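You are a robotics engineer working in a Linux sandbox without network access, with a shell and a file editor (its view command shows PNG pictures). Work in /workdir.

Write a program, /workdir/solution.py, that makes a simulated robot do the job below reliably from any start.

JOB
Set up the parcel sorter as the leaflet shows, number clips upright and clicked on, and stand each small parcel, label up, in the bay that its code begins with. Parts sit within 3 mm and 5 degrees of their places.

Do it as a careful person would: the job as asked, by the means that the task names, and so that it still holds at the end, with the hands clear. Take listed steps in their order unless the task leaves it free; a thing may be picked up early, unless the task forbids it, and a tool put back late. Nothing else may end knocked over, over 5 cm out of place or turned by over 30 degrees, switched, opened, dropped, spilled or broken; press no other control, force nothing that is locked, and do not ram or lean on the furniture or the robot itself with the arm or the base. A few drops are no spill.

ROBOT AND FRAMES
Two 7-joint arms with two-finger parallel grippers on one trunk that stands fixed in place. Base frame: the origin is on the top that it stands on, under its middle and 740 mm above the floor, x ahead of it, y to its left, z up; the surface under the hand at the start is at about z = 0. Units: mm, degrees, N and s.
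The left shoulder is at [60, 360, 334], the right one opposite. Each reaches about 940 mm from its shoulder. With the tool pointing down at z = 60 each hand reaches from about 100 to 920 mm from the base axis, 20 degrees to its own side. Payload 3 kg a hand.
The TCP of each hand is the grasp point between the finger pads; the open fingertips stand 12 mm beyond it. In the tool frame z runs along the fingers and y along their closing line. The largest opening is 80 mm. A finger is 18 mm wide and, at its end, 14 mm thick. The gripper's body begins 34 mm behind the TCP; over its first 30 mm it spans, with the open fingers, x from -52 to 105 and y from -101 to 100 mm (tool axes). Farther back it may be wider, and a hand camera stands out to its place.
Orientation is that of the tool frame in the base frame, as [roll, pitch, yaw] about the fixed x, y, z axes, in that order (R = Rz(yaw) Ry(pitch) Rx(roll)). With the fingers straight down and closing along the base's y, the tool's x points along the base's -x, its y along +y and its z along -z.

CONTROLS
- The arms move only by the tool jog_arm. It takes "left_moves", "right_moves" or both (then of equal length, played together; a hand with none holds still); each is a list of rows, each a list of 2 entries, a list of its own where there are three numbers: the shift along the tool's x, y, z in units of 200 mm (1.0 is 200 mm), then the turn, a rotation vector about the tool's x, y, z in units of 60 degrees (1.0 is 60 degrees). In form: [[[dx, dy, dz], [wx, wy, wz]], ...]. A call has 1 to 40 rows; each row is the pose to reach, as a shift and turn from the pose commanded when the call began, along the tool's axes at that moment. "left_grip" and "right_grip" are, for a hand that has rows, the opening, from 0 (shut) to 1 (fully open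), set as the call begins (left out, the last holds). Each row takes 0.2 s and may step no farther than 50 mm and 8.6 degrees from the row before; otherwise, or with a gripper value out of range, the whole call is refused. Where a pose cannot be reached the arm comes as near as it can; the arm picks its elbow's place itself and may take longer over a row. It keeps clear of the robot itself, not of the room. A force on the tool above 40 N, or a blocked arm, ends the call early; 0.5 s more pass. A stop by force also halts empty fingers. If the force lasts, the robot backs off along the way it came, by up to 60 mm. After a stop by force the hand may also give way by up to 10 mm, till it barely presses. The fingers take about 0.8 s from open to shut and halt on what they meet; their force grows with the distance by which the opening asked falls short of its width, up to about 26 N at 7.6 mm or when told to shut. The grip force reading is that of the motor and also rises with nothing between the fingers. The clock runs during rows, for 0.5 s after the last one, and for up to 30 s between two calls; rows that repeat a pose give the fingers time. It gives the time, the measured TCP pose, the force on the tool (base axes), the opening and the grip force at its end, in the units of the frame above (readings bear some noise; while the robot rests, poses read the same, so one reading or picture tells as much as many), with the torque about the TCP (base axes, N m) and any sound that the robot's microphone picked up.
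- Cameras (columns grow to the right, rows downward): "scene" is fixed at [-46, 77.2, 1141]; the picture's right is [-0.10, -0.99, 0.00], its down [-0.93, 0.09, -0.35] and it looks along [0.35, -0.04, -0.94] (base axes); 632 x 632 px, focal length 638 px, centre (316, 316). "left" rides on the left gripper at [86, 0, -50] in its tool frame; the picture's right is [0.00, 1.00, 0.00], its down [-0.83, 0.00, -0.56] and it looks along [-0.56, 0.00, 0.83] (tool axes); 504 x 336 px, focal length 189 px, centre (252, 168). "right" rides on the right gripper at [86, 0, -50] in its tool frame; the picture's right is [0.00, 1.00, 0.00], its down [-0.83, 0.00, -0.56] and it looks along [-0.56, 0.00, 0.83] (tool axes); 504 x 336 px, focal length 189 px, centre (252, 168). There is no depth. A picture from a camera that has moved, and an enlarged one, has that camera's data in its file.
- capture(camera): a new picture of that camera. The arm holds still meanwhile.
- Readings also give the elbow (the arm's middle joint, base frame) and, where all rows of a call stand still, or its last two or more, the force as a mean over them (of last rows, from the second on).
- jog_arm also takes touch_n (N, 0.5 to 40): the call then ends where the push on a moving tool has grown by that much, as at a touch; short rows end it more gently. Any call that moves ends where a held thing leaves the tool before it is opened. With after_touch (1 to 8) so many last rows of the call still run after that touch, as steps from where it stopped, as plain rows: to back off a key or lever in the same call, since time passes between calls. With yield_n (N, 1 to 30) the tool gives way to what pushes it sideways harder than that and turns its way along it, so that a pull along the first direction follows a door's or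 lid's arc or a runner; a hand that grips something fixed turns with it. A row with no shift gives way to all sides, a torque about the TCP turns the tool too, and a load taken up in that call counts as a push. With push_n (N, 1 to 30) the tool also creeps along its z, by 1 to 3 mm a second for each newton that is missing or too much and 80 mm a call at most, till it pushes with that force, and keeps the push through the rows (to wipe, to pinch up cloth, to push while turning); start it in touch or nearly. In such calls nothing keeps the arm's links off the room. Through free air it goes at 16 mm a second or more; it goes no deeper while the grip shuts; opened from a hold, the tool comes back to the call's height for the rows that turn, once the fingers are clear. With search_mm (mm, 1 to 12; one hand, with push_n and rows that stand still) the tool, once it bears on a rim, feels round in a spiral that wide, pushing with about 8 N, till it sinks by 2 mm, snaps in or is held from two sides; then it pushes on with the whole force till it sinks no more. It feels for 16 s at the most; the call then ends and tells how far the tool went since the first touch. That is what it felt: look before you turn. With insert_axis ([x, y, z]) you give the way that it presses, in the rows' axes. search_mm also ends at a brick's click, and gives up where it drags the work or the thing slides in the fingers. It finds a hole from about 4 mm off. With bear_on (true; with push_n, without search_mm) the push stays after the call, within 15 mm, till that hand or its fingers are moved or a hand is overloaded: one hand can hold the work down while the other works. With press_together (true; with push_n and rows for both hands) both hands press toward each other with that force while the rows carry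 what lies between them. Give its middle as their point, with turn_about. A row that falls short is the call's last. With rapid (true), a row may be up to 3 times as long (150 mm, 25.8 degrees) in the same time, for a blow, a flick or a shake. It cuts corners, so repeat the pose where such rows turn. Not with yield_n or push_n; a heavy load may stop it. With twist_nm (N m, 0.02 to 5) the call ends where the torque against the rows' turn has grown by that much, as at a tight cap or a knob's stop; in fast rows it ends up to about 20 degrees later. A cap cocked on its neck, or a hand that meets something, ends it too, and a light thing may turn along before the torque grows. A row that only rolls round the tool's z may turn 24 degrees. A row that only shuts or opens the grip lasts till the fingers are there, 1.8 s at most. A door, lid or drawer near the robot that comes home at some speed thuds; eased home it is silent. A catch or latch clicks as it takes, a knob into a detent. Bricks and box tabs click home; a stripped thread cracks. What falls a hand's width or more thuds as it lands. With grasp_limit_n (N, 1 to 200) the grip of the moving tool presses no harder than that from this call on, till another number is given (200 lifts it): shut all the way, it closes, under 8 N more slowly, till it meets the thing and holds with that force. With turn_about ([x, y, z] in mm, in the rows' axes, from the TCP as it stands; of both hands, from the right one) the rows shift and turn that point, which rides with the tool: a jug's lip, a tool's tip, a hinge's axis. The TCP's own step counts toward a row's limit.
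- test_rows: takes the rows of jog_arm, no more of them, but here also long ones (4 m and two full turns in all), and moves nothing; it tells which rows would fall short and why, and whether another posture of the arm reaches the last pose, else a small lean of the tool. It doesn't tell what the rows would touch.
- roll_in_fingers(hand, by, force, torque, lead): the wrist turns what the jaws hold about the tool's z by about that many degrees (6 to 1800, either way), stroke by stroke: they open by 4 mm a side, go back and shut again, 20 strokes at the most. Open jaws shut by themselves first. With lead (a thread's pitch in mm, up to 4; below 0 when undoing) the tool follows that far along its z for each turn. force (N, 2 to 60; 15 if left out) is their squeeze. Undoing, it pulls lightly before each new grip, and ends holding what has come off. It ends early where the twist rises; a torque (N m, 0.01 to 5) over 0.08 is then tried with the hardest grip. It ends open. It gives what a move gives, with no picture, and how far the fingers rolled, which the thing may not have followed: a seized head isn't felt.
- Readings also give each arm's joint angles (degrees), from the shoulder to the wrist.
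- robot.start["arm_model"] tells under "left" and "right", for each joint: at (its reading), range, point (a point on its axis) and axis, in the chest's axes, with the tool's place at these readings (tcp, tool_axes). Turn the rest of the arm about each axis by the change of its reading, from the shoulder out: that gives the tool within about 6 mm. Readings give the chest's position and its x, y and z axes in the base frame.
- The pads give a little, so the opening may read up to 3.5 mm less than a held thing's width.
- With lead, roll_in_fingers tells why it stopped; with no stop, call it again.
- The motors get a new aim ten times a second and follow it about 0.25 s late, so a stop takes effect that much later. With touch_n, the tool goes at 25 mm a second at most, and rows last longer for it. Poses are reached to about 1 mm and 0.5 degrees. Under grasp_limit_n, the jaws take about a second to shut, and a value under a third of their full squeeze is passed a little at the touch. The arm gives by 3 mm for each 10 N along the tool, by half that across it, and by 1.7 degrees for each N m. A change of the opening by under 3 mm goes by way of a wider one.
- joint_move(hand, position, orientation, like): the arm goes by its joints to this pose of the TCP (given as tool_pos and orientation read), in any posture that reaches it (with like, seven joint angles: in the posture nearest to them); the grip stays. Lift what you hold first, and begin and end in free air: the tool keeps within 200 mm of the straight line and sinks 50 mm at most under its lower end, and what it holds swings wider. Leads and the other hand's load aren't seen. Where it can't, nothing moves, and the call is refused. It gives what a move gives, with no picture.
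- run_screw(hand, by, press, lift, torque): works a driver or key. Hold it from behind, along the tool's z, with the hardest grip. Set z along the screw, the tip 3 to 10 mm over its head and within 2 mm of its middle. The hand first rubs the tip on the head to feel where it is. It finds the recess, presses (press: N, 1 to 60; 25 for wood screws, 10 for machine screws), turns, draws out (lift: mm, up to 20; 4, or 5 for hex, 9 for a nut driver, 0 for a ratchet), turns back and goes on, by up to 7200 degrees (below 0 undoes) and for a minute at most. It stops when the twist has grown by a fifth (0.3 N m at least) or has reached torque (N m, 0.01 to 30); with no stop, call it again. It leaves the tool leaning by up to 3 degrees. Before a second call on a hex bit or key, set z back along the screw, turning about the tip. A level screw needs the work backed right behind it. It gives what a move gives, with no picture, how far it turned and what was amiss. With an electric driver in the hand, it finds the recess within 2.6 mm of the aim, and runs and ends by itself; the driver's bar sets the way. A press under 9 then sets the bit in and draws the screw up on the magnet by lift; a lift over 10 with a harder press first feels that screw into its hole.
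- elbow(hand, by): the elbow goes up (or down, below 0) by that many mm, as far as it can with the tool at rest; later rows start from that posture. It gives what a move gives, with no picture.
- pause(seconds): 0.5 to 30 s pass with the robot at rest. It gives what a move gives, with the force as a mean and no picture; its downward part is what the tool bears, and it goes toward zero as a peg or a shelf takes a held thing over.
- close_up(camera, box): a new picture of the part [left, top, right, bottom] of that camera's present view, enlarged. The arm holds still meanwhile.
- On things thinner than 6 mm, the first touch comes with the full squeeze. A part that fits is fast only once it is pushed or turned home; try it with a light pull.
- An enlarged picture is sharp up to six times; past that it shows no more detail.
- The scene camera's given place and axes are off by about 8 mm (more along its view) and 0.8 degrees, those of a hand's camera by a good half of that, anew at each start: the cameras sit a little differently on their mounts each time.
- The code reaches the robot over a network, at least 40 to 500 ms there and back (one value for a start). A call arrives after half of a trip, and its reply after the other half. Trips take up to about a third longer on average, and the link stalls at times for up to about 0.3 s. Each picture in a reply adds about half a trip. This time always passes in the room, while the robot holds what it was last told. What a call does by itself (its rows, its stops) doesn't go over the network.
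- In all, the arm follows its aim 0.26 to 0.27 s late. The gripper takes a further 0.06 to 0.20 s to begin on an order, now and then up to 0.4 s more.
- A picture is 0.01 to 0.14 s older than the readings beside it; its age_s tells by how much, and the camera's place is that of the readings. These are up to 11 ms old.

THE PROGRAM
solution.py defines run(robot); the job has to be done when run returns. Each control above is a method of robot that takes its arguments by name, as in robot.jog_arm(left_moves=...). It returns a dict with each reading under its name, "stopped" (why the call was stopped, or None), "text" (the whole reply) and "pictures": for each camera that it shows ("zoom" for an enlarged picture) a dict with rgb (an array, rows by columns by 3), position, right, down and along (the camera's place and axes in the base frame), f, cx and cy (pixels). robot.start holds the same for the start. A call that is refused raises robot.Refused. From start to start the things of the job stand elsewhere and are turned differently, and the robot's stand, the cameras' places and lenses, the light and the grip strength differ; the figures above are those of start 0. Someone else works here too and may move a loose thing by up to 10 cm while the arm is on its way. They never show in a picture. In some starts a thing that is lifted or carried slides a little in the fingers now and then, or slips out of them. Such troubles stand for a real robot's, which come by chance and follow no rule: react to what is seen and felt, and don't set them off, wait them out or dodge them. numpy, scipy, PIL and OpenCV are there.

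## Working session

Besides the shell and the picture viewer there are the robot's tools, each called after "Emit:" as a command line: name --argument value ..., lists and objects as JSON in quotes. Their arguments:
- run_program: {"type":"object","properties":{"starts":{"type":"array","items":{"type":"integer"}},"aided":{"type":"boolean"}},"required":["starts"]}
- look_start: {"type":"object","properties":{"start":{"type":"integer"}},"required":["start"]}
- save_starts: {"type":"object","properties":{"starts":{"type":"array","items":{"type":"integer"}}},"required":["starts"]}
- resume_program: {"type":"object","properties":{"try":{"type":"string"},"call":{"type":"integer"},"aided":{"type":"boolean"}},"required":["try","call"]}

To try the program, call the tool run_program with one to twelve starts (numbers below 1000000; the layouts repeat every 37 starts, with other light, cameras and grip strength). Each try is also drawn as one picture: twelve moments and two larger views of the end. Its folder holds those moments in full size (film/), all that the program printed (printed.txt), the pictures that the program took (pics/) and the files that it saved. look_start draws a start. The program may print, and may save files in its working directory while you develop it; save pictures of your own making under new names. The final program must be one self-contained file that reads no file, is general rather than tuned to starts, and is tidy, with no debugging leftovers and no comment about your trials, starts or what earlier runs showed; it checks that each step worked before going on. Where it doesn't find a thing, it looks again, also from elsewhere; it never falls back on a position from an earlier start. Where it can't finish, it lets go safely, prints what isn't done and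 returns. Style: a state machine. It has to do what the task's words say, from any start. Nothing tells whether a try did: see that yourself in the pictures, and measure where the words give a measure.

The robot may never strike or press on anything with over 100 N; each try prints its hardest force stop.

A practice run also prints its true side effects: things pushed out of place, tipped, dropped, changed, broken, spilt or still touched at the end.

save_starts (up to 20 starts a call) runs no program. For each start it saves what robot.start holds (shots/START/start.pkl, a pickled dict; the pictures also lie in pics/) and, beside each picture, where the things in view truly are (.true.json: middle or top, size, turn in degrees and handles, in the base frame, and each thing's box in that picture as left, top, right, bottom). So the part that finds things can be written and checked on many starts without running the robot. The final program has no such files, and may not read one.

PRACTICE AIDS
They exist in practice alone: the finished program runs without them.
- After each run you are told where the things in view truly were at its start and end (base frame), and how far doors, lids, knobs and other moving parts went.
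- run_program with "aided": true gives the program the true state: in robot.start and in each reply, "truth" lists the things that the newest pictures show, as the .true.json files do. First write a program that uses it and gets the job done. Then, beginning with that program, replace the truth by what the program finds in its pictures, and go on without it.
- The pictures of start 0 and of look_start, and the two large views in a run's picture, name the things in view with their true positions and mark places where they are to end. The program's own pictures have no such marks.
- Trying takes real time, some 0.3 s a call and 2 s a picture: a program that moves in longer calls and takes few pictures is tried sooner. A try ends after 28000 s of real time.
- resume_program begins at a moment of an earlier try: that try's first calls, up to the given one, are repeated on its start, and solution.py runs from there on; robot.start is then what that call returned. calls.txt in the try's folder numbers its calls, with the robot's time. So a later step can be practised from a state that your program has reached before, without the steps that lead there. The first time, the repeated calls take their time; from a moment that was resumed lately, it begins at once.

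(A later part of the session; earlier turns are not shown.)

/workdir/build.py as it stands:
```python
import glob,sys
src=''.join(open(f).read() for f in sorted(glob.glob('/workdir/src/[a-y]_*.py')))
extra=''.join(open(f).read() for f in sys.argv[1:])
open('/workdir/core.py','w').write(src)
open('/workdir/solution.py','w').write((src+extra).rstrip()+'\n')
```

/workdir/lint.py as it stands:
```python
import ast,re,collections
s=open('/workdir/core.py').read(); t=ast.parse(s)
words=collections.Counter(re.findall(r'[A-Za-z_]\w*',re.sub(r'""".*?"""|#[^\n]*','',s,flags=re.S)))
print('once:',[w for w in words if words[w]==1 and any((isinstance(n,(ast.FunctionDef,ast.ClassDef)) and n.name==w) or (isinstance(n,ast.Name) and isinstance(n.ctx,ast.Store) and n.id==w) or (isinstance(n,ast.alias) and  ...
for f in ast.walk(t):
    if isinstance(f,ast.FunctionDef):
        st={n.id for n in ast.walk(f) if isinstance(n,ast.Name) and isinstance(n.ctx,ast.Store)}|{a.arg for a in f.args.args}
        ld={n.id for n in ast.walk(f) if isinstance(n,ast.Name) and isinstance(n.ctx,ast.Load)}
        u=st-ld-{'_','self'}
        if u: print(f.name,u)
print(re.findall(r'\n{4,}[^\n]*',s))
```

```bash
cd /workdir && python build.py dev_log.py && python lint.py; awk 'length>120' src/*.py; wc -l src/*.py solution.py
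```

```text
once: ['numpy', '__str__']
[]
   102 src/a_geometry.py
   157 src/b_kit.py
   135 src/c_arm.py
   190 src/d_hand.py
   163 src/e_planner.py
   486 src/e_transfer.py
   152 src/f_edges.py
   247 src/g_looks.py
    60 src/h_mover.py
   271 src/i_eyes.py
   227 src/j_skills.py
   191 src/k_job.py
  2456 solution.py
  4837 total
```

Emit:
run_program --starts '[250,251,252,254,255,256,257,258,259,260,261,262]'

```text
start 250: the program ran to its end; ended at 1103 s after 661 calls; force stops 0; side effects: none; picture: runs/054_start250/film.png
truly, at the start (base frame, mm): short divider middle [296.0, 202.0, 22.0], turned 0.0 degrees; short divider middle [296.0, 164.0, 22.0], turned 0.0 degrees; short divider middle [296.0, 126.0, 22.0], turned 0.0 degrees; short divider middle [296.0, 88.0, 22.0], turned 0.0 degrees; long divider middle [466.0, -145.0, 22.0], turned -90.0 degrees; small parcel middle [397.0, -496.0, 31.0], turned -60.0 degrees; small parcel middle [527.0, -492.0, 36.0], turned -19.0 degrees; small parcel middle [249.0, -399.0, 28.0], turned -40.0 degrees; small parcel middle [413.0, -368.0, 34.0], turned -179.0 degrees; small parcel middle [422.0, -219.0, 29.0], turned 90.0 degrees; small parcel middle [110.0, -476.0, 38.0], turned -157.0 degrees; number clip middle [504.0, -76.0, 10.0], turned 160.0 degrees; number clip middle [447.0, 205.0, 10.0], turned -54.0 degrees; number clip middle [148.0, -70.0, 10.0], turned 0.0 degrees; number clip middle [481.0, 73.0, 10.0], turned -108.0 degrees; number clip middle [546.0, 258.0, 10.0], turned -43.0 degrees
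truly, at the end (base frame, mm): short divider middle [312.0, -303.0, 24.0], turned 0.0 degrees; short divider middle [312.0, -198.0, 24.0], turned 0.0 degrees; short divider middle [312.0, -93.0, 24.0], turned 0.0 degrees; short divider middle [312.0, 12.0, 24.0], turned 0.0 degrees; long divider middle [312.0, -146.0, 24.0], turned -90.0 degrees; small parcel middle [347.0, -40.0, 37.0], turned -90.0 degrees; small parcel middle [348.0, -145.0, 42.0], turned -90.0 degrees; small parcel middle [347.0, -251.0, 34.0], turned -90.0 degrees; small parcel middle [276.0, -41.0, 40.0], turned -90.0 degrees; small parcel middle [275.0, -145.0, 35.0], turned -90.0 degrees; small parcel middle [276.0, -251.0, 44.0], turned -90.0 degrees; number clip middle [388.0, -12.0, 52.0], turned -90.0 degrees; number clip middle [388.0, -117.0, 52.0], turned -89.0 degrees; number clip middle [388.0, -222.0, 52.0], turned -90.0 degrees; number clip middle [234.0, -12.0, 52.0], turned -90.0 degrees; number clip middle [234.0, -117.0, 52.0], turned -90.0 degrees
Setback: short divider 4 slipped out of the fingers.
off
calls 661 pics 118 t 1102.7

start 251: the program ran to its end; ended at 979 s after 683 calls; force stops 0; side effects: none; picture: runs/054_start251/film.png
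truly, at the start (base frame, mm): short divider middle [296.0, 402.0, 22.0], turned 0.0 degrees; short divider middle [296.0, 364.0, 22.0], turned 0.0 degrees; short divider middle [296.0, 326.0, 22.0], turned 0.0 degrees; short divider middle [296.0, 288.0, 22.0], turned 0.0 degrees; long divider middle [466.0, 55.0, 22.0], turned -90.0 degrees; small parcel middle [415.0, -450.0, 31.0], turned -137.0 degrees; small parcel middle [427.0, -307.0, 36.0], turned 76.0 degrees; small parcel middle [522.0, -285.0, 34.0], turned -57.0 degrees; small parcel middle [390.0, -189.0, 29.0], turned -79.0 degrees; small parcel middle [241.0, -257.0, 38.0], turned 111.0 degrees; number clip middle [405.0, 261.0, 10.0], turned -27.0 degrees; number clip middle [408.0, 390.0, 10.0], turned -15.0 degrees; number clip middle [453.0, 317.0, 10.0], turned 1.0 degrees; number clip middle [547.0, 327.0, 10.0], turned -100.0 degrees; number clip middle [507.0, 418.0, 10.0], turned 104.0 degrees; sorter leaflet middle [623.0, 58.0, 133.0], turned -91.0 degrees
truly, at the end (base frame, mm): short divider middle [312.0, -103.0, 24.0], turned 0.0 degrees; short divider middle [312.0, 2.0, 24.0], turned 0.0 degrees; short divider middle [312.0, 107.0, 24.0], turned 0.0 degrees; short divider middle [311.0, 212.0, 24.0], turned 0.0 degrees; long divider middle [311.0, 55.0, 24.0], turned -90.0 degrees; small parcel middle [347.0, 159.0, 37.0], turned -90.0 degrees; small parcel middle [348.0, 56.0, 42.0], turned -90.0 degrees; small parcel middle [347.0, -49.0, 34.0], turned -90.0 degrees; small parcel middle [276.0, 160.0, 40.0], turned -90.0 degrees; small parcel middle [275.0, 55.0, 35.0], turned -90.0 degrees; small parcel middle [276.0, -52.0, 44.0], turned -90.0 degrees; number clip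 middle [388.0, 188.0, 52.0], turned -90.0 degrees; number clip middle [388.0, 83.0, 52.0], turned -90.0 degrees; number clip middle [388.0, -22.0, 52.0], turned -90.0 degrees; number clip middle [234.0, 188.0, 52.0], turned -90.0 degrees; number clip middle [234.0, 83.0, 52.0], turned -90.0 degrees
Setback: long divider slipped out of the fingers.
off p6:1.7
calls 683 pics 107 t 978.8

start 252: the program ran to its end; ended at 1320 s after 860 calls; force stops 0; side effects: none; picture: runs/054_start252/film.png
truly, at the start (base frame, mm): short divider middle [246.0, 402.0, 22.0], turned 0.0 degrees; short divider middle [246.0, 364.0, 22.0], turned 0.0 degrees; short divider middle [246.0, 326.0, 22.0], turned 0.0 degrees; short divider middle [246.0, 288.0, 22.0], turned 0.0 degrees; long divider middle [416.0, 55.0, 22.0], turned -90.0 degrees; small parcel middle [5.0, -234.0, 31.0], turned -177.0 degrees; small parcel middle [431.0, -227.0, 36.0], turned 130.0 degrees; small parcel middle [32.0, -133.0, 28.0], turned -3.0 degrees; small parcel middle [433.0, -367.0, 34.0], turned 63.0 degrees; small parcel middle [317.0, -194.0, 29.0], turned 19.0 degrees; small parcel middle [232.0, -380.0, 38.0], turned -67.0 degrees; number clip middle [622.0, 380.0, 10.0], turned 40.0 degrees; number clip middle [135.0, 170.0, 10.0], turned 102.0 degrees; number clip middle [381.0, 283.0, 10.0], turned -173.0 degrees; number clip middle [437.0, 328.0, 10.0], turned 22.0 degrees; number clip middle [392.0, 384.0, 10.0], turned 92.0 degrees
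truly, at the end (base frame, mm): short divider middle [260.0, -102.0, 24.0], turned 180.0 degrees; short divider middle [260.0, 3.0, 24.0], turned 0.0 degrees; short divider middle [260.0, 108.0, 24.0], turned 0.0 degrees; short divider middle [260.0, 213.0, 24.0], turned 0.0 degrees; long divider middle [261.0, 56.0, 24.0], turned -90.0 degrees; small parcel middle [296.0, 161.0, 37.0], turned -90.0 degrees; small parcel middle [297.0, 54.0, 42.0], turned -90.0 degrees; small parcel middle [296.0, -51.0, 34.0], turned -90.0 degrees; small parcel middle [225.0, 159.0, 40.0], turned -90.0 degrees; small parcel middle [223.0, 54.0, 35.0], turned -90.0 degrees; small parcel middle [225.0, -50.0, 44.0], turned -90.0 degrees; number clip middle [338.0, 188.0, 52.0], turned -90.0 degrees; number clip middle [338.0, 83.0, 52.0], turned -90.0 degrees; number clip middle [338.0, -22.0, 52.0], turned -90.0 degrees; number clip middle [184.0, 188.0, 52.0], turned -90.0 degrees; number clip middle [184.0, 83.0, 52.0], turned -90.0 degrees
Setback: the fingers did not shut on clip 2.
off p5:1.8
calls 860 pics 138 t 1319.5

start 254: the program ran to its end; ended at 1220 s after 776 calls; force stops 0; side effects: none; picture: runs/054_start254/film.png
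truly, at the start (base frame, mm): short divider middle [296.0, 2.0, 22.0], turned 0.0 degrees; short divider middle [296.0, -36.0, 22.0], turned 0.0 degrees; short divider middle [296.0, -74.0, 22.0], turned 0.0 degrees; short divider middle [296.0, -112.0, 22.0], turned 0.0 degrees; long divider middle [466.0, -345.0, 22.0], turned -90.0 degrees; small parcel middle [274.0, -792.0, 31.0], turned 89.0 degrees; small parcel middle [544.0, -682.0, 36.0], turned -77.0 degrees; small parcel middle [416.0, -615.0, 34.0], turned -177.0 degrees; small parcel middle [430.0, -810.0, 29.0], turned -103.0 degrees; number clip middle [557.0, -67.0, 10.0], turned 153.0 degrees; number clip middle [136.0, -235.0, 10.0], turned 136.0 degrees; number clip middle [469.0, -99.0, 10.0], turned -91.0 degrees; number clip middle [426.0, -297.0, 10.0], turned 159.0 degrees; number clip middle [398.0, -107.0, 10.0], turned 86.0 degrees; number clip middle [503.0, -47.0, 10.0], turned 18.0 degrees; sorter leaflet middle [639.0, -340.0, 133.0], turned -90.0 degrees
truly, at the end (base frame, mm): short divider middle [311.0, -503.0, 24.0], turned 0.0 degrees; short divider middle [311.0, -398.0, 24.0], turned 0.0 degrees; short divider middle [311.0, -293.0, 24.0], turned 0.0 degrees; short divider middle [311.0, -188.0, 24.0], turned 0.0 degrees; long divider middle [312.0, -346.0, 24.0], turned -90.0 degrees; small parcel middle [347.0, -240.0, 37.0], turned -90.0 degrees; small parcel middle [348.0, -346.0, 42.0], turned -90.0 degrees; small parcel middle [346.0, -451.0, 34.0], turned -90.0 degrees; small parcel middle [275.0, -240.0, 40.0], turned -90.0 degrees; small parcel middle [275.0, -346.0, 35.0], turned -90.0 degrees; small parcel middle [276.0, -450.0, 44.0], turned -90.0 degrees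; number clip middle [388.0, -212.0, 52.0], turned -90.0 degrees; number clip middle [388.0, -317.0, 52.0], turned -90.0 degrees; number clip middle [388.0, -422.0, 52.0], turned -90.0 degrees; number clip middle [234.0, -212.0, 52.0], turned -90.0 degrees; number clip middle [234.0, -317.0, 52.0], turned -90.0 degrees
off p2:1.8
calls 776 pics 120 t 1220.3

start 255: the program ran to its end; ended at 1243 s after 736 calls; force stops 0; side effects: none; picture: runs/054_start255/film.png
truly, at the start (base frame, mm): short divider middle [296.0, -98.0, 22.0], turned 0.0 degrees; short divider middle [296.0, -136.0, 22.0], turned 0.0 degrees; short divider middle [296.0, -174.0, 22.0], turned 0.0 degrees; short divider middle [296.0, -212.0, 22.0], turned 0.0 degrees; long divider middle [466.0, -445.0, 22.0], turned -90.0 degrees; small parcel middle [414.0, -786.0, 31.0], turned -86.0 degrees; small parcel middle [137.0, -864.0, 36.0], turned 82.0 degrees; small parcel middle [303.0, -777.0, 28.0], turned -67.0 degrees; small parcel middle [366.0, -918.0, 34.0], turned 137.0 degrees; small parcel middle [399.0, -665.0, 29.0], turned 99.0 degrees; small parcel middle [101.0, -556.0, 38.0], turned -27.0 degrees; number clip middle [408.0, -167.0, 10.0], turned -29.0 degrees; number clip middle [436.0, -344.0, 10.0], turned -81.0 degrees; number clip middle [413.0, -274.0, 10.0], turned -106.0 degrees; number clip middle [538.0, -113.0, 10.0], turned -158.0 degrees; number clip middle [541.0, -64.0, 10.0], turned 46.0 degrees
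truly, at the end (base frame, mm): short divider middle [312.0, -603.0, 24.0], turned 0.0 degrees; short divider middle [312.0, -498.0, 24.0], turned 0.0 degrees; short divider middle [312.0, -393.0, 24.0], turned 0.0 degrees; short divider middle [311.0, -288.0, 24.0], turned 0.0 degrees; long divider middle [311.0, -446.0, 24.0], turned -90.0 degrees; small parcel middle [347.0, -340.0, 37.0], turned -90.0 degrees; small parcel middle [348.0, -445.0, 42.0], turned -90.0 degrees; small parcel middle [347.0, -550.0, 34.0], turned -90.0 degrees; small parcel middle [276.0, -340.0, 40.0], turned -90.0 degrees; small parcel middle [275.0, -445.0, 35.0], turned -90.0 degrees; small parcel middle [277.0, -551.0, 44.0], turned -90.0 degrees; number clip middle [388.0, -312.0, 52.0], turned -90.0 degrees; number clip middle [388.0, -417.0, 52.0], turned -90.0 degrees; number clip middle [388.0, -522.0, 52.0], turned -90.0 degrees; number clip middle [234.0, -312.0, 52.0], turned -89.0 degrees; number clip middle [234.0, -417.0, 52.0], turned -90.0 degrees
Setback: short divider 4 slipped out of the fingers.
Setback: the hand met something on its way to clip 3.
Setback: clip 3 slipped out of the fingers.
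off p2:1.5
calls 736 pics 135 t 1242.5

start 256: the program ran to its end; ended at 1528 s after 758 calls; force stops 0; side effects: none; picture: runs/054_start256/film.png
truly, at the start (base frame, mm): short divider middle [296.0, 502.0, 22.0], turned 0.0 degrees; short divider middle [296.0, 464.0, 22.0], turned 0.0 degrees; short divider middle [296.0, 426.0, 22.0], turned 0.0 degrees; short divider middle [296.0, 388.0, 22.0], turned 0.0 degrees; long divider middle [466.0, 155.0, 22.0], turned -90.0 degrees; small parcel middle [491.0, -159.0, 31.0], turned -94.0 degrees; small parcel middle [330.0, -250.0, 36.0], turned -46.0 degrees; small parcel middle [424.0, 76.0, 28.0], turned -88.0 degrees; small parcel middle [112.0, 60.0, 34.0], turned -151.0 degrees; small parcel middle [71.0, -188.0, 29.0], turned 171.0 degrees; small parcel middle [201.0, -129.0, 38.0], turned 56.0 degrees; number clip middle [462.0, 405.0, 10.0], turned 103.0 degrees; number clip middle [552.0, 435.0, 10.0], turned 97.0 degrees; number clip middle [415.0, 361.0, 10.0], turned -178.0 degrees; number clip middle [521.0, 550.0, 10.0], turned 99.0 degrees; number clip middle [457.0, 500.0, 10.0], turned -159.0 degrees
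truly, at the end (base frame, mm): short divider middle [311.0, -2.0, 24.0], turned 0.0 degrees; short divider middle [311.0, 103.0, 24.0], turned 0.0 degrees; short divider middle [310.0, 208.0, 24.0], turned 0.0 degrees; short divider middle [310.0, 313.0, 24.0], turned 0.0 degrees; long divider middle [311.0, 155.0, 24.0], turned -90.0 degrees; small parcel middle [346.0, 259.0, 37.0], turned -90.0 degrees; small parcel middle [347.0, 155.0, 42.0], turned -90.0 degrees; small parcel middle [346.0, 50.0, 34.0], turned -90.0 degrees; small parcel middle [275.0, 261.0, 40.0], turned -90.0 degrees; small parcel middle [274.0, 155.0, 35.0], turned -90.0 degrees; small parcel middle [275.0, 49.0, 44.0], turned -90.0 degrees; number clip middle [388.0, 288.0, 52.0], turned -90.0 degrees; number clip middle [388.0, 183.0, 52.0], turned -90.0 degrees; number clip middle [388.0, 78.0, 52.0], turned -90.0 degrees; number clip middle [234.0, 288.0, 52.0], turned -90.0 degrees; number clip middle [234.0, 183.0, 52.0], turned -90.0 degrees
Setback: the left arm does not reach parcel 5.
Setback: the left arm does not reach parcel 5.
off p5:1.6
calls 758 pics 135 t 1527.4

start 257: the program ran to its end; ended at 1247 s after 753 calls; force stops 0; side effects: none; picture: runs/054_start257/film.png
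truly, at the start (base frame, mm): short divider middle [296.0, -98.0, 22.0], turned 0.0 degrees; short divider middle [296.0, -136.0, 22.0], turned 0.0 degrees; short divider middle [296.0, -174.0, 22.0], turned 0.0 degrees; short divider middle [296.0, -212.0, 22.0], turned 0.0 degrees; long divider middle [466.0, -445.0, 22.0], turned -90.0 degrees; small parcel middle [301.0, -939.0, 31.0], turned 72.0 degrees; small parcel middle [436.0, -885.0, 36.0], turned 55.0 degrees; small parcel middle [45.0, -611.0, 28.0], turned 33.0 degrees; small parcel middle [410.0, -710.0, 34.0], turned -139.0 degrees; small parcel middle [547.0, -798.0, 29.0], turned 63.0 degrees; small parcel middle [189.0, -833.0, 38.0], turned -152.0 degrees; number clip middle [448.0, -203.0, 10.0], turned -127.0 degrees; number clip middle [435.0, -147.0, 10.0], turned 45.0 degrees; number clip middle [528.0, 6.0, 10.0], turned -40.0 degrees; number clip middle [167.0, -504.0, 10.0], turned -175.0 degrees; number clip middle [493.0, -58.0, 10.0], turned -169.0 degrees
truly, at the end (base frame, mm): short divider middle [312.0, -603.0, 24.0], turned -180.0 degrees; short divider middle [311.0, -498.0, 24.0], turned 0.0 degrees; short divider middle [311.0, -393.0, 24.0], turned 0.0 degrees; short divider middle [310.0, -288.0, 24.0], turned 0.0 degrees; long divider middle [311.0, -446.0, 24.0], turned -90.0 degrees; small parcel middle [347.0, -341.0, 37.0], turned -90.0 degrees; small parcel middle [347.0, -446.0, 42.0], turned -90.0 degrees; small parcel middle [347.0, -550.0, 34.0], turned -90.0 degrees; small parcel middle [275.0, -445.0, 35.0], turned -89.0 degrees; small parcel middle [275.0, -551.0, 44.0], turned -90.0 degrees; number clip middle [388.0, -312.0, 52.0], turned -90.0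 degrees; number clip middle [388.0, -417.0, 52.0], turned -90.0 degrees; number clip middle [388.0, -522.0, 52.0], turned -90.0 degrees; number clip middle [234.0, -312.0, 52.0], turned -90.0 degrees; number clip middle [234.0, -522.0, 52.0], turned -90.0 degrees
Setback: there is no clear way for the right arm.
off
calls 753 pics 115 t 1246.6

start 258: the program ran to its end; ended at 1063 s after 681 calls; force stops 0; side effects: none; picture: runs/054_start258/film.png
truly, at the start (base frame, mm): short divider middle [296.0, 502.0, 22.0], turned 0.0 degrees; short divider middle [296.0, 464.0, 22.0], turned 0.0 degrees; short divider middle [296.0, 426.0, 22.0], turned 0.0 degrees; short divider middle [296.0, 388.0, 22.0], turned 0.0 degrees; long divider middle [466.0, 155.0, 22.0], turned -90.0 degrees; small parcel middle [275.0, -302.0, 31.0], turned -36.0 degrees; small parcel middle [457.0, -357.0, 36.0], turned 95.0 degrees; small parcel middle [422.0, -62.0, 28.0], turned 87.0 degrees; small parcel middle [204.0, -187.0, 34.0], turned 110.0 degrees; small parcel middle [372.0, -169.0, 29.0], turned 168.0 degrees; small parcel middle [522.0, -141.0, 38.0], turned -110.0 degrees; number clip middle [434.0, 266.0, 10.0], turned 129.0 degrees; number clip middle [424.0, 472.0, 10.0], turned 47.0 degrees; number clip middle [585.0, 582.0, 10.0], turned 50.0 degrees; number clip middle [300.0, 530.0, 10.0], turned 1.0 degrees; number clip middle [550.0, 430.0, 10.0], turned -59.0 degrees
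truly, at the end (base frame, mm): short divider middle [310.0, -3.0, 24.0], turned 0.0 degrees; short divider middle [310.0, 103.0, 24.0], turned 0.0 degrees; short divider middle [311.0, 207.0, 24.0], turned 0.0 degrees; short divider middle [312.0, 312.0, 24.0], turned 0.0 degrees; long divider middle [311.0, 155.0, 24.0], turned -90.0 degrees; small parcel middle [346.0, 259.0, 37.0], turned -90.0 degrees; small parcel middle [347.0, 155.0, 42.0], turned -90.0 degrees; small parcel middle [346.0, 50.0, 34.0], turned -90.0 degrees; small parcel middle [275.0, 261.0, 40.0], turned -90.0 degrees; small parcel middle [273.0, 155.0, 35.0], turned -90.0 degrees; small parcel middle [275.0, 50.0, 44.0], turned -90.0 degrees; number clip middle [388.0, 288.0, 52.0], turned -90.0 degrees; number clip middle [388.0, 183.0, 52.0], turned -90.0 degrees; number clip middle [388.0, 78.0, 52.0], turned -90.0 degrees; number clip middle [234.0, 288.0, 52.0], turned -90.0 degrees; number clip middle [234.0, 183.0, 52.0], turned -90.0 degrees
off p5:1.8
calls 681 pics 113 t 1062.7

start 259: the program ran to its end; ended at 1666 s after 870 calls; force stops 0; side effects: none; picture: runs/054_start259/film.png
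truly, at the start (base frame, mm): short divider middle [296.0, 402.0, 22.0], turned 0.0 degrees; short divider middle [296.0, 364.0, 22.0], turned 0.0 degrees; short divider middle [296.0, 326.0, 22.0], turned 0.0 degrees; short divider middle [296.0, 288.0, 22.0], turned 0.0 degrees; long divider middle [466.0, 55.0, 22.0], turned -90.0 degrees; small parcel middle [451.0, -278.0, 31.0], turned -73.0 degrees; small parcel middle [568.0, -369.0, 36.0], turned 31.0 degrees; small parcel middle [278.0, -234.0, 28.0], turned 27.0 degrees; small parcel middle [314.0, -402.0, 34.0], turned 133.0 degrees; small parcel middle [145.0, -34.0, 29.0], turned -136.0 degrees; small parcel middle [192.0, -350.0, 38.0], turned 88.0 degrees; number clip middle [411.0, 386.0, 10.0], turned -155.0 degrees; number clip middle [427.0, 192.0, 10.0], turned 115.0 degrees; number clip middle [420.0, 269.0, 10.0], turned 99.0 degrees; number clip middle [538.0, 347.0, 10.0], turned 138.0 degrees; number clip middle [179.0, 218.0, 10.0], turned 99.0 degrees
truly, at the end (base frame, mm): short divider middle [310.0, -102.0, 24.0], turned 0.0 degrees; short divider middle [310.0, 3.0, 24.0], turned 0.0 degrees; short divider middle [310.0, 108.0, 24.0], turned 0.0 degrees; short divider middle [310.0, 213.0, 24.0], turned 0.0 degrees; long divider middle [310.0, 56.0, 24.0], turned -90.0 degrees; small parcel middle [346.0, 159.0, 37.0], turned -90.0 degrees; small parcel middle [347.0, 55.0, 42.0], turned -90.0 degrees; small parcel middle [346.0, -51.0, 34.0], turned -90.0 degrees; small parcel middle [276.0, 159.0, 40.0], turned -90.0 degrees; small parcel middle [275.0, 55.0, 35.0], turned -90.0 degrees; small parcel middle [274.0, -52.0, 44.0], turned -90.0 degrees; number clip middle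 [388.0, 188.0, 52.0], turned -91.0 degrees; number clip middle [388.0, 83.0, 52.0], turned -90.0 degrees; number clip middle [388.0, -22.0, 52.0], turned -90.0 degrees; number clip middle [234.0, 188.0, 52.0], turned -90.0 degrees; number clip middle [234.0, 83.0, 52.0], turned -90.0 degrees
Setback: the fingers did not shut on clip 1.
Setback: parcel 3 does not sit as it should.
off p6:2.2
calls 870 pics 146 t 1665.8

start 260: the program ran to its end; ended at 1102 s after 739 calls; force stops 0; side effects: none; picture: runs/054_start260/film.png
truly, at the start (base frame, mm): short divider middle [296.0, 452.0, 22.0], turned 0.0 degrees; short divider middle [296.0, 414.0, 22.0], turned 0.0 degrees; short divider middle [296.0, 376.0, 22.0], turned 0.0 degrees; short divider middle [296.0, 338.0, 22.0], turned 0.0 degrees; long divider middle [466.0, 105.0, 22.0], turned -90.0 degrees; small parcel middle [315.0, -340.0, 31.0], turned 101.0 degrees; small parcel middle [457.0, -315.0, 36.0], turned 5.0 degrees; small parcel middle [350.0, -194.0, 28.0], turned 42.0 degrees; small parcel middle [523.0, -223.0, 34.0], turned 105.0 degrees; small parcel middle [127.0, 39.0, 29.0], turned -167.0 degrees; small parcel middle [247.0, -187.0, 38.0], turned 70.0 degrees; number clip middle [468.0, 551.0, 10.0], turned -64.0 degrees; number clip middle [403.0, 341.0, 10.0], turned -17.0 degrees; number clip middle [523.0, 391.0, 10.0], turned 175.0 degrees; number clip middle [463.0, 330.0, 10.0], turned -153.0 degrees; number clip middle [425.0, 196.0, 10.0], turned 107.0 degrees
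truly, at the end (base frame, mm): short divider middle [311.0, -52.0, 24.0], turned 0.0 degrees; short divider middle [311.0, 53.0, 24.0], turned 0.0 degrees; short divider middle [311.0, 158.0, 24.0], turned 0.0 degrees; short divider middle [311.0, 263.0, 24.0], turned 0.0 degrees; long divider middle [311.0, 106.0, 24.0], turned -90.0 degrees; small parcel middle [347.0, 211.0, 37.0], turned -90.0 degrees; small parcel middle [348.0, 105.0, 42.0], turned -90.0 degrees; small parcel middle [346.0, 1.0, 34.0], turned -90.0 degrees; small parcel middle [275.0, 210.0, 40.0], turned -90.0 degrees; small parcel middle [274.0, 105.0, 35.0], turned -90.0 degrees; small parcel middle [276.0, -2.0, 44.0], turned -90.0 degrees; number clip middle [388.0, 238.0, 52.0], turned -90.0 degrees; number clip middle [388.0, 133.0, 52.0], turned -90.0 degrees; number clip middle [388.0, 28.0, 52.0], turned -90.0 degrees; number clip middle [234.0, 238.0, 52.0], turned -90.0 degrees; number clip middle [234.0, 133.0, 52.0], turned -90.0 degrees
Setback: short divider 2 slipped out of the fingers.
Setback: the fingers did not shut on clip 4.
off p2:1.3 p5:1.5 p6:1.5
calls 739 pics 131 t 1101.6

start 261: the program ran to its end; ended at 1079 s after 711 calls; force stops 0; side effects: none; picture: runs/054_start261/film.png
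truly, at the start (base frame, mm): short divider middle [296.0, 302.0, 22.0], turned 0.0 degrees; short divider middle [296.0, 264.0, 22.0], turned 0.0 degrees; short divider middle [296.0, 226.0, 22.0], turned 0.0 degrees; short divider middle [296.0, 188.0, 22.0], turned 0.0 degrees; long divider middle [466.0, -45.0, 22.0], turned -90.0 degrees; small parcel middle [576.0, -391.0, 31.0], turned -53.0 degrees; small parcel middle [426.0, -420.0, 36.0], turned -24.0 degrees; small parcel middle [73.0, -157.0, 28.0], turned 6.0 degrees; small parcel middle [115.0, -50.0, 34.0], turned 131.0 degrees; small parcel middle [395.0, -262.0, 29.0], turned -92.0 degrees; small parcel middle [276.0, -346.0, 38.0], turned -121.0 degrees; number clip middle [446.0, 431.0, 10.0], turned -4.0 degrees; number clip middle [499.0, 17.0, 10.0], turned 170.0 degrees; number clip middle [142.0, 95.0, 10.0], turned 27.0 degrees; number clip middle [538.0, 208.0, 10.0], turned -17.0 degrees; number clip middle [455.0, 179.0, 10.0], turned 103.0 degrees
truly, at the end (base frame, mm): short divider middle [311.0, -203.0, 24.0], turned 0.0 degrees; short divider middle [311.0, -98.0, 24.0], turned 0.0 degrees; short divider middle [311.0, 7.0, 24.0], turned 0.0 degrees; short divider middle [311.0, 112.0, 24.0], turned 0.0 degrees; long divider middle [310.0, -45.0, 24.0], turned -90.0 degrees; small parcel middle [346.0, 60.0, 37.0], turned -90.0 degrees; small parcel middle [347.0, -46.0, 42.0], turned -90.0 degrees; small parcel middle [347.0, -151.0, 34.0], turned -90.0 degrees; small parcel middle [274.0, 60.0, 40.0], turned -90.0 degrees; small parcel middle [274.0, -44.0, 35.0], turned -90.0 degrees; small parcel middle [275.0, -150.0, 44.0], turned -90.0 degrees; number clip middle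 [388.0, 88.0, 52.0], turned -90.0 degrees; number clip middle [388.0, -17.0, 52.0], turned -90.0 degrees; number clip middle [388.0, -122.0, 52.0], turned -90.0 degrees; number clip middle [234.0, 88.0, 52.0], turned -90.0 degrees; number clip middle [234.0, -17.0, 52.0], turned -90.0 degrees
off p2:1.6 p3:2.0
calls 711 pics 109 t 1078.4

start 262: the program ran to its end; ended at 1301 s after 834 calls; force stops 0; side effects: none; picture: runs/054_start262/film.png
truly, at the start (base frame, mm): short divider middle [296.0, 502.0, 22.0], turned 0.0 degrees; short divider middle [296.0, 464.0, 22.0], turned 0.0 degrees; short divider middle [296.0, 426.0, 22.0], turned 0.0 degrees; short divider middle [296.0, 388.0, 22.0], turned 0.0 degrees; long divider middle [466.0, 155.0, 22.0], turned -90.0 degrees; small parcel middle [352.0, -227.0, 31.0], turned 132.0 degrees; small parcel middle [175.0, 107.0, 28.0], turned -162.0 degrees; small parcel middle [349.0, -84.0, 34.0], turned -167.0 degrees; small parcel middle [548.0, -275.0, 29.0], turned 123.0 degrees; number clip middle [402.0, 363.0, 10.0], turned -65.0 degrees; number clip middle [664.0, 396.0, 10.0], turned -145.0 degrees; number clip middle [560.0, 481.0, 10.0], turned -60.0 degrees; number clip middle [163.0, 200.0, 10.0], turned -104.0 degrees; number clip middle [435.0, 434.0, 10.0], turned 154.0 degrees; number clip middle [422.0, 275.0, 10.0], turned 13.0 degrees; steel roller middle [371.0, 620.0, 24.0], turned 0.0 degrees
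truly, at the end (base frame, mm): short divider middle [310.0, -2.0, 24.0], turned 180.0 degrees; short divider middle [310.0, 103.0, 24.0], turned 0.0 degrees; short divider middle [310.0, 208.0, 24.0], turned 0.0 degrees; short divider middle [311.0, 313.0, 24.0], turned 0.0 degrees; long divider middle [311.0, 155.0, 24.0], turned -90.0 degrees; small parcel middle [347.0, 260.0, 37.0], turned -90.0 degrees; small parcel middle [347.0, 154.0, 42.0], turned -90.0 degrees; small parcel middle [346.0, 51.0, 34.0], turned -90.0 degrees; small parcel middle [275.0, 260.0, 40.0], turned -90.0 degrees; small parcel middle [274.0, 155.0, 35.0], turned -90.0 degrees; small parcel middle [275.0, 49.0, 44.0], turned -90.0 degrees; number clip middle [388.0, 288.0, 52.0], turned -90.0 degrees; number clip middle [388.0, 183.0, 52.0], turned -90.0 degrees; number clip middle [388.0, 78.0, 52.0], turned -90.0 degrees; number clip middle [234.0, 288.0, 52.0], turned -91.0 degrees; number clip middle [234.0, 183.0, 52.0], turned -90.0 degrees
Setback: the fingers did not shut on clip 6.
Setback: parcel 2 slipped out of the fingers.
Setback: parcel 6 slipped out of the fingers.
Setback: parcel 6 slipped out of the fingers.
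off p3:1.5
calls 834 pics 180 t 1301.4
```

```bash
cd /workdir && ls runs/054_start259 && cat ev.sh && cat dev_log.py && ./ev.sh 054_start259 | head -80
```

```text
calls.txt
film
film.png
log.pkl
pics
printed.txt
solution.py
trace.txt
#!/bin/bash
# compact events
awk '/pic[0-9]/{p=$2} /^(plan|PRINT|hand_over)/{print p, $0}' runs/$1*/trace.txt | grep -v "Not done: [cp]" | sed -E "s/np\.(str_|float64)//g; s/([0-9]\.[0-9][0-9])[0-9]+/\1/g; s/short divider /S/g; s/long divider/L/g; s/PRINT //; s/Setback: //; s/[(')]//g; s/ +/ /g; s/goal.*//" | cut -c1-${W:-130}


import pickle,time,traceback
_run=run
def run(robot):
    np.set_printoptions(precision=1,suppress=True,linewidth=200)
    out=open('trace.txt','w'); pics=[]; S=dict(n=0,t=0,truth=None); worlds=[]; keys=set()
    def say(*a): print(*a,file=out,flush=True)
    globals()['print']=lambda *a,file=None,flush=False:(__import__('builtins').print(*a,file=file,flush=flush),file or say('PRINT',*a))
    globals()['note']=lambda *a:say('PRINT NOTE',*a)
    class Spy:
        Refused=robot.Refused; start=robot.start
        def __getattr__(s,n):
            def f(**k):
                S['n']+=1
                try: r=getattr(robot,n)(**k)
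                except robot.Refused as e: say('  #%d %s REFUSED %s'%(S['n'],n,str(e)[:90]),k.get('hand'),np.round(k.get('like',0)),[h.joints.round() for h in job.hands]); raise
                S['t']=r.get('t',S['t'])

                if n in('capture','close_up'):
                    h=[x for x in job.hands if x.name==k['camera']][0]
                    d=dict(list(r['pictures'].values())[0]); d['rgb']=cv2.imencode('.png',d['rgb'])[1]
                    d.update(hand=h.name,tool=h.tool,truth=r.get('truth'),width=h.width,mount=h.mount,balance=h.balance,held=h.held,part=str(h.part),call=S['n']); pics.append(d); S['truth']=r.get('truth')
                    say('  #%d pic%d %s'%(S['n'],len(pics)-1,n))
                elif n!='test_rows':
                    h=k.get('hand') or('left' if 'left_moves' in k else 'right')
                    say('  #%d t%.0f %s %s'%(S['n'],S['t'],n[:5],h[0]),np.array(r[h+'_tool_pos']),'w',r[h+'_width'],'F',np.array(r[h+'_ft_force']),'M',(np.array(r[h+'_moment'])*100).round().astype(int),{a:b for a,b in k.items() if a not in('hand','position','orientation','like') and 'moves' not in a} or '',(r['stopped'] or '')[:110],r.get('heard') or '',np.array(r[h+'_joint angles']).round().astype(int) if n=='joint_move' or r['stopped'] else '',*(('UNLIKE',np.round(k['like'])) if 'like' in k and np.abs(np.subtract(k['like'],r[h+'_joint angles'])).max()>10 else ()))
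                return r
            return f
    job=Job(Spy())
    def show(v):
        if isinstance(v,np.ndarray) and v.shape==(4,4): return 'P%s%s'%(v[:3,3],Rotation.from_matrix(v[:3,:3]).as_euler('xyz',degrees=True))
        if isinstance(v,Transfer): return 'T(%s %s grasp %s cost %.1f pick %.1f open %.0f put %.1f open %.0f goal %s)'%(v.part,v.pick.hand.name,v.grasp and show(v.grasp.tool),v.cost,v.pick.cost,v.pick.opening,v.put.cost,v.put.opening,show(v.goal))
        if isinstance(v,Hand): return v.name
        if isinstance(v,(Part,float,int,str,bool,np.bool_)) or v is None: return str(v)
        return ''
    def wrap(o,n):
        f=getattr(o,n)
        def g(*a,**k):
            t=time.process_time(); n0=S['n']
            try: r=f(*a,**k)
            except Setback as e:
                say(n,'SETBACK',e); raise
            say(n,*[show(x) for x in a],'->',show(r),'cpu%.1f'%(time.process_time()-t))
            if n in('confirm','held_pose') and S['truth'] and S['n']>n0:
                part=a[1] if n=='confirm' else a[0].part
                p=part.pose if n=='confirm' else a[0].tool@r
                t=min(S['truth'],key=lambda t:norm(t['centre']-p[:3,3]) if 'centre' in t else 1e9); say('    truth',t['name'],t['centre'],t.get('yaw'),t.get('tilt'),'err',p[:3,3]-t['centre'],*(('TRUE slide',(inverse(a[0].tool)@np.r_[t['centre'],1])[:3]-a[0].held[:3,3],'seen',untwist(r@inverse(a[1]))) if n=='held_pose' else ('off place',(inverse(part.places(job.world.tray,0)[0])@np.r_[t['centre'],1])[:3])))
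            if n=='calibrate' or n=='survey' and not worlds:
                W=job.world; say('    tray',show(W.tray),'leaflet',show(W.leaflet),*[untwist(h.mount) for h in job.hands])
                if n=='survey': say('    '+'; '.join('%s %s'%(p,'?' if p.pose is None else np.r_[p.pose[:3,3],yaw_of(p.pose)].round()) for p in W.parts)); worlds.append((W.tray,W.leaflet,[p.pose for p in W.parts]))
            return r
        setattr(o,n,g)
    for o,names in((job.eyes,'find_tray calibrate find_leaflet survey confirm held_pose find_again find_divider measure examine'),(job.planner,'plan'),(job.skills,'take put push set_down hand_over'),(job.planner,'clear_away')):
        for n in names.split():
            if hasattr(o,n): wrap(o,n)
    ww=winding_way
    def logged(*a):
        t=time.process_time(); r=ww(*a); say('WINDING',r and len(r),a[0].round(),a[1].round(),'cpu%.1f'%(time.process_time()-t)); return r
    globals()['winding_way']=logged
    try: job.run()
    except Exception: say(traceback.format_exc()); print(traceback.format_exc())
    W=job.world
    if W.tray is not None: print('off',*['%s%d:%.1f'%(p.kind[0],p.number,difference(p.pose,p.places(W.tray,0)[0])[0]) for p in W.parts[5:] if p.pose is not None and difference(p.pose,p.places(W.tray,0)[0])[0]>1.3])
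    print('calls',S['n'],'pics',len(pics),'t',S['t'])
    pickle.dump(dict(pics=pics,worlds=worlds,start={k:v for k,v in robot.start.items() if k!='pictures'}),open('log.pkl','wb'))
_evidence=evidence
def _noting(f):
    def g(part,pictures,near):
        last=[]
        globals()['evidence']=lambda e,p,at:(last.append((untwist(at),_evidence(e,p,at))),last[-1][1])[1]
        r=f(part,pictures,near); globals()['evidence']=_evidence; note(f.__name__[:3],*last[-1]); return r
    g.__name__=f.__name__
    return g
lying_divider=_noting(lying_divider); standing_divider=_noting(standing_divider)
pic27 plan S1 -> TS1 right grasp P[ 0. 0. 12.][180. 0. 180.] cost 0.7 pick 0.5 open 17 put 0.0 open 13 
pic29 plan S2 -> TS2 right grasp P[ 0. 0. 12.][180. 0. 180.] cost 0.7 pick 0.3 open 17 put 0.1 open 13 
pic31 plan S3 -> TS3 right grasp P[ 0. 0. 12.][180. 0. 180.] cost 2.1 pick 1.5 open 17 put 0.0 open 13 
pic33 plan S4 -> TS4 left grasp P[25. 0. 18.][180. -15. 180.] cost 6.5 pick 5.7 open 23 put 0.3 open 13 
pic35 plan L -> TL right grasp P[ 0. 0. 12.][180. 0. 180.] cost 2.1 pick 2.0 open 23 put 0.0 open 13 
pic37 plan clip 1 -> Tclip 1 left grasp P[0. 0. 8.5][180. 0. 180.] cost 2.9 pick 1.8 open 35 put 0.5 open 25 
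pic38 the fingers did not shut on clip 1.
pic55 plan clip 1 -> Tclip 1 right grasp P[0. 0. 8.5][180. 0. 0.] cost 2.1 pick 1.6 open 35 put 0.1 open 25 
pic59 plan clip 2 -> Tclip 2 right grasp P[ 0. 0. 12.][180. -15. 90.] cost 6.1 pick 4.5 open 40 put 0.7 open 36 
pic63 plan clip 3 -> Tclip 3 right grasp P[0. 0. 8.5][180. 0. -90.] cost 3.4 pick 2.4 open 46 put 0.1 open 36 
pic67 plan clip 5 -> Tclip 5 right grasp P[ 0. 0. 12.][180. 0. 180.] cost 3.9 pick 2.5 open 29 put 0.5 open 25 
pic71 plan clip 4 -> Tclip 4 left grasp P[ 0. 0. 12.][180. -35. 180.] cost 9.8 pick 7.1 open 35 put 1.6 open 25 
pic75 plan clip 6 -> Tclip 6 right grasp P[ 0. 0. 12.][-180. 0. 136.8] cost 10.9 pick 5.9 open 44 put 0.1 open 40 
pic79 plan clip 6 -> Tclip 6 left grasp P[0. 0. 8.5][180. 0. -90.] cost 3.1 pick 2.5 open 46 put 0.0 open 36 
pic83 plan parcel 1 -> Tparcel 1 right grasp P[ 0. 0. 21.][180. 0. 0.] cost 2.6 pick 0.4 open 71 put 1.7 open 61 
pic87 plan parcel 2 -> Tparcel 2 right grasp P[ 6. 0. 26.][180. 0. 0.] cost 2.6 pick 1.5 open 67 put 0.0 open 57 
pic91 plan parcel 3 -> Tparcel 3 left grasp P[ 0. 0. 23.5][180. 0. 180.] cost 3.2 pick 0.8 open 66 put 1.8 open 56 
pic95 parcel 3 does not sit as it should.
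pic95 plan parcel 3 -> Tparcel 3 left grasp P[ 0. 0. 27.5][180. 0. 180.] cost 3.0 pick 1.1 open 66 put 1.8 open 56 
pic99 plan parcel 4 -> Tparcel 4 left grasp P[ 0. 0. 34.][180. -25. 180.] cost 8.2 pick 3.5 open 72 put 3.9 open 59 
pic103 plan parcel 5 -> Tparcel 5 right grasp P[-6. 0. 19.][180. -25. 0.] cost 12.3 pick 4.8 open 69 put 0.6 open 59 
pic107 plan parcel 5 -> Tparcel 5 right grasp P[ 0. 0. 29.][180. 0. 0.] cost 4.0 pick 0.6 open 69 put 3.0 open 59 
pic111 plan parcel 6 -> Tparcel 6 right grasp None cost 5.1 pick 9.1 open 5 put 9.1 open 5 
pic113 plan parcel 6 -> Tparcel 6 left grasp P[ 6. 0. 28.][180. -15. 180.] cost 3.9 pick 1.9 open 68 put 1.1 open 55 
pic129 plan parcel 6 -> Tparcel 6 left grasp P[ 6. 0. 28.][180. 0. 180.] cost 2.2 pick 1.0 open 58 put 1.1 open 53 
pic145 off p6:2.2
pic145 calls 870 pics 146 t 1665.8
```

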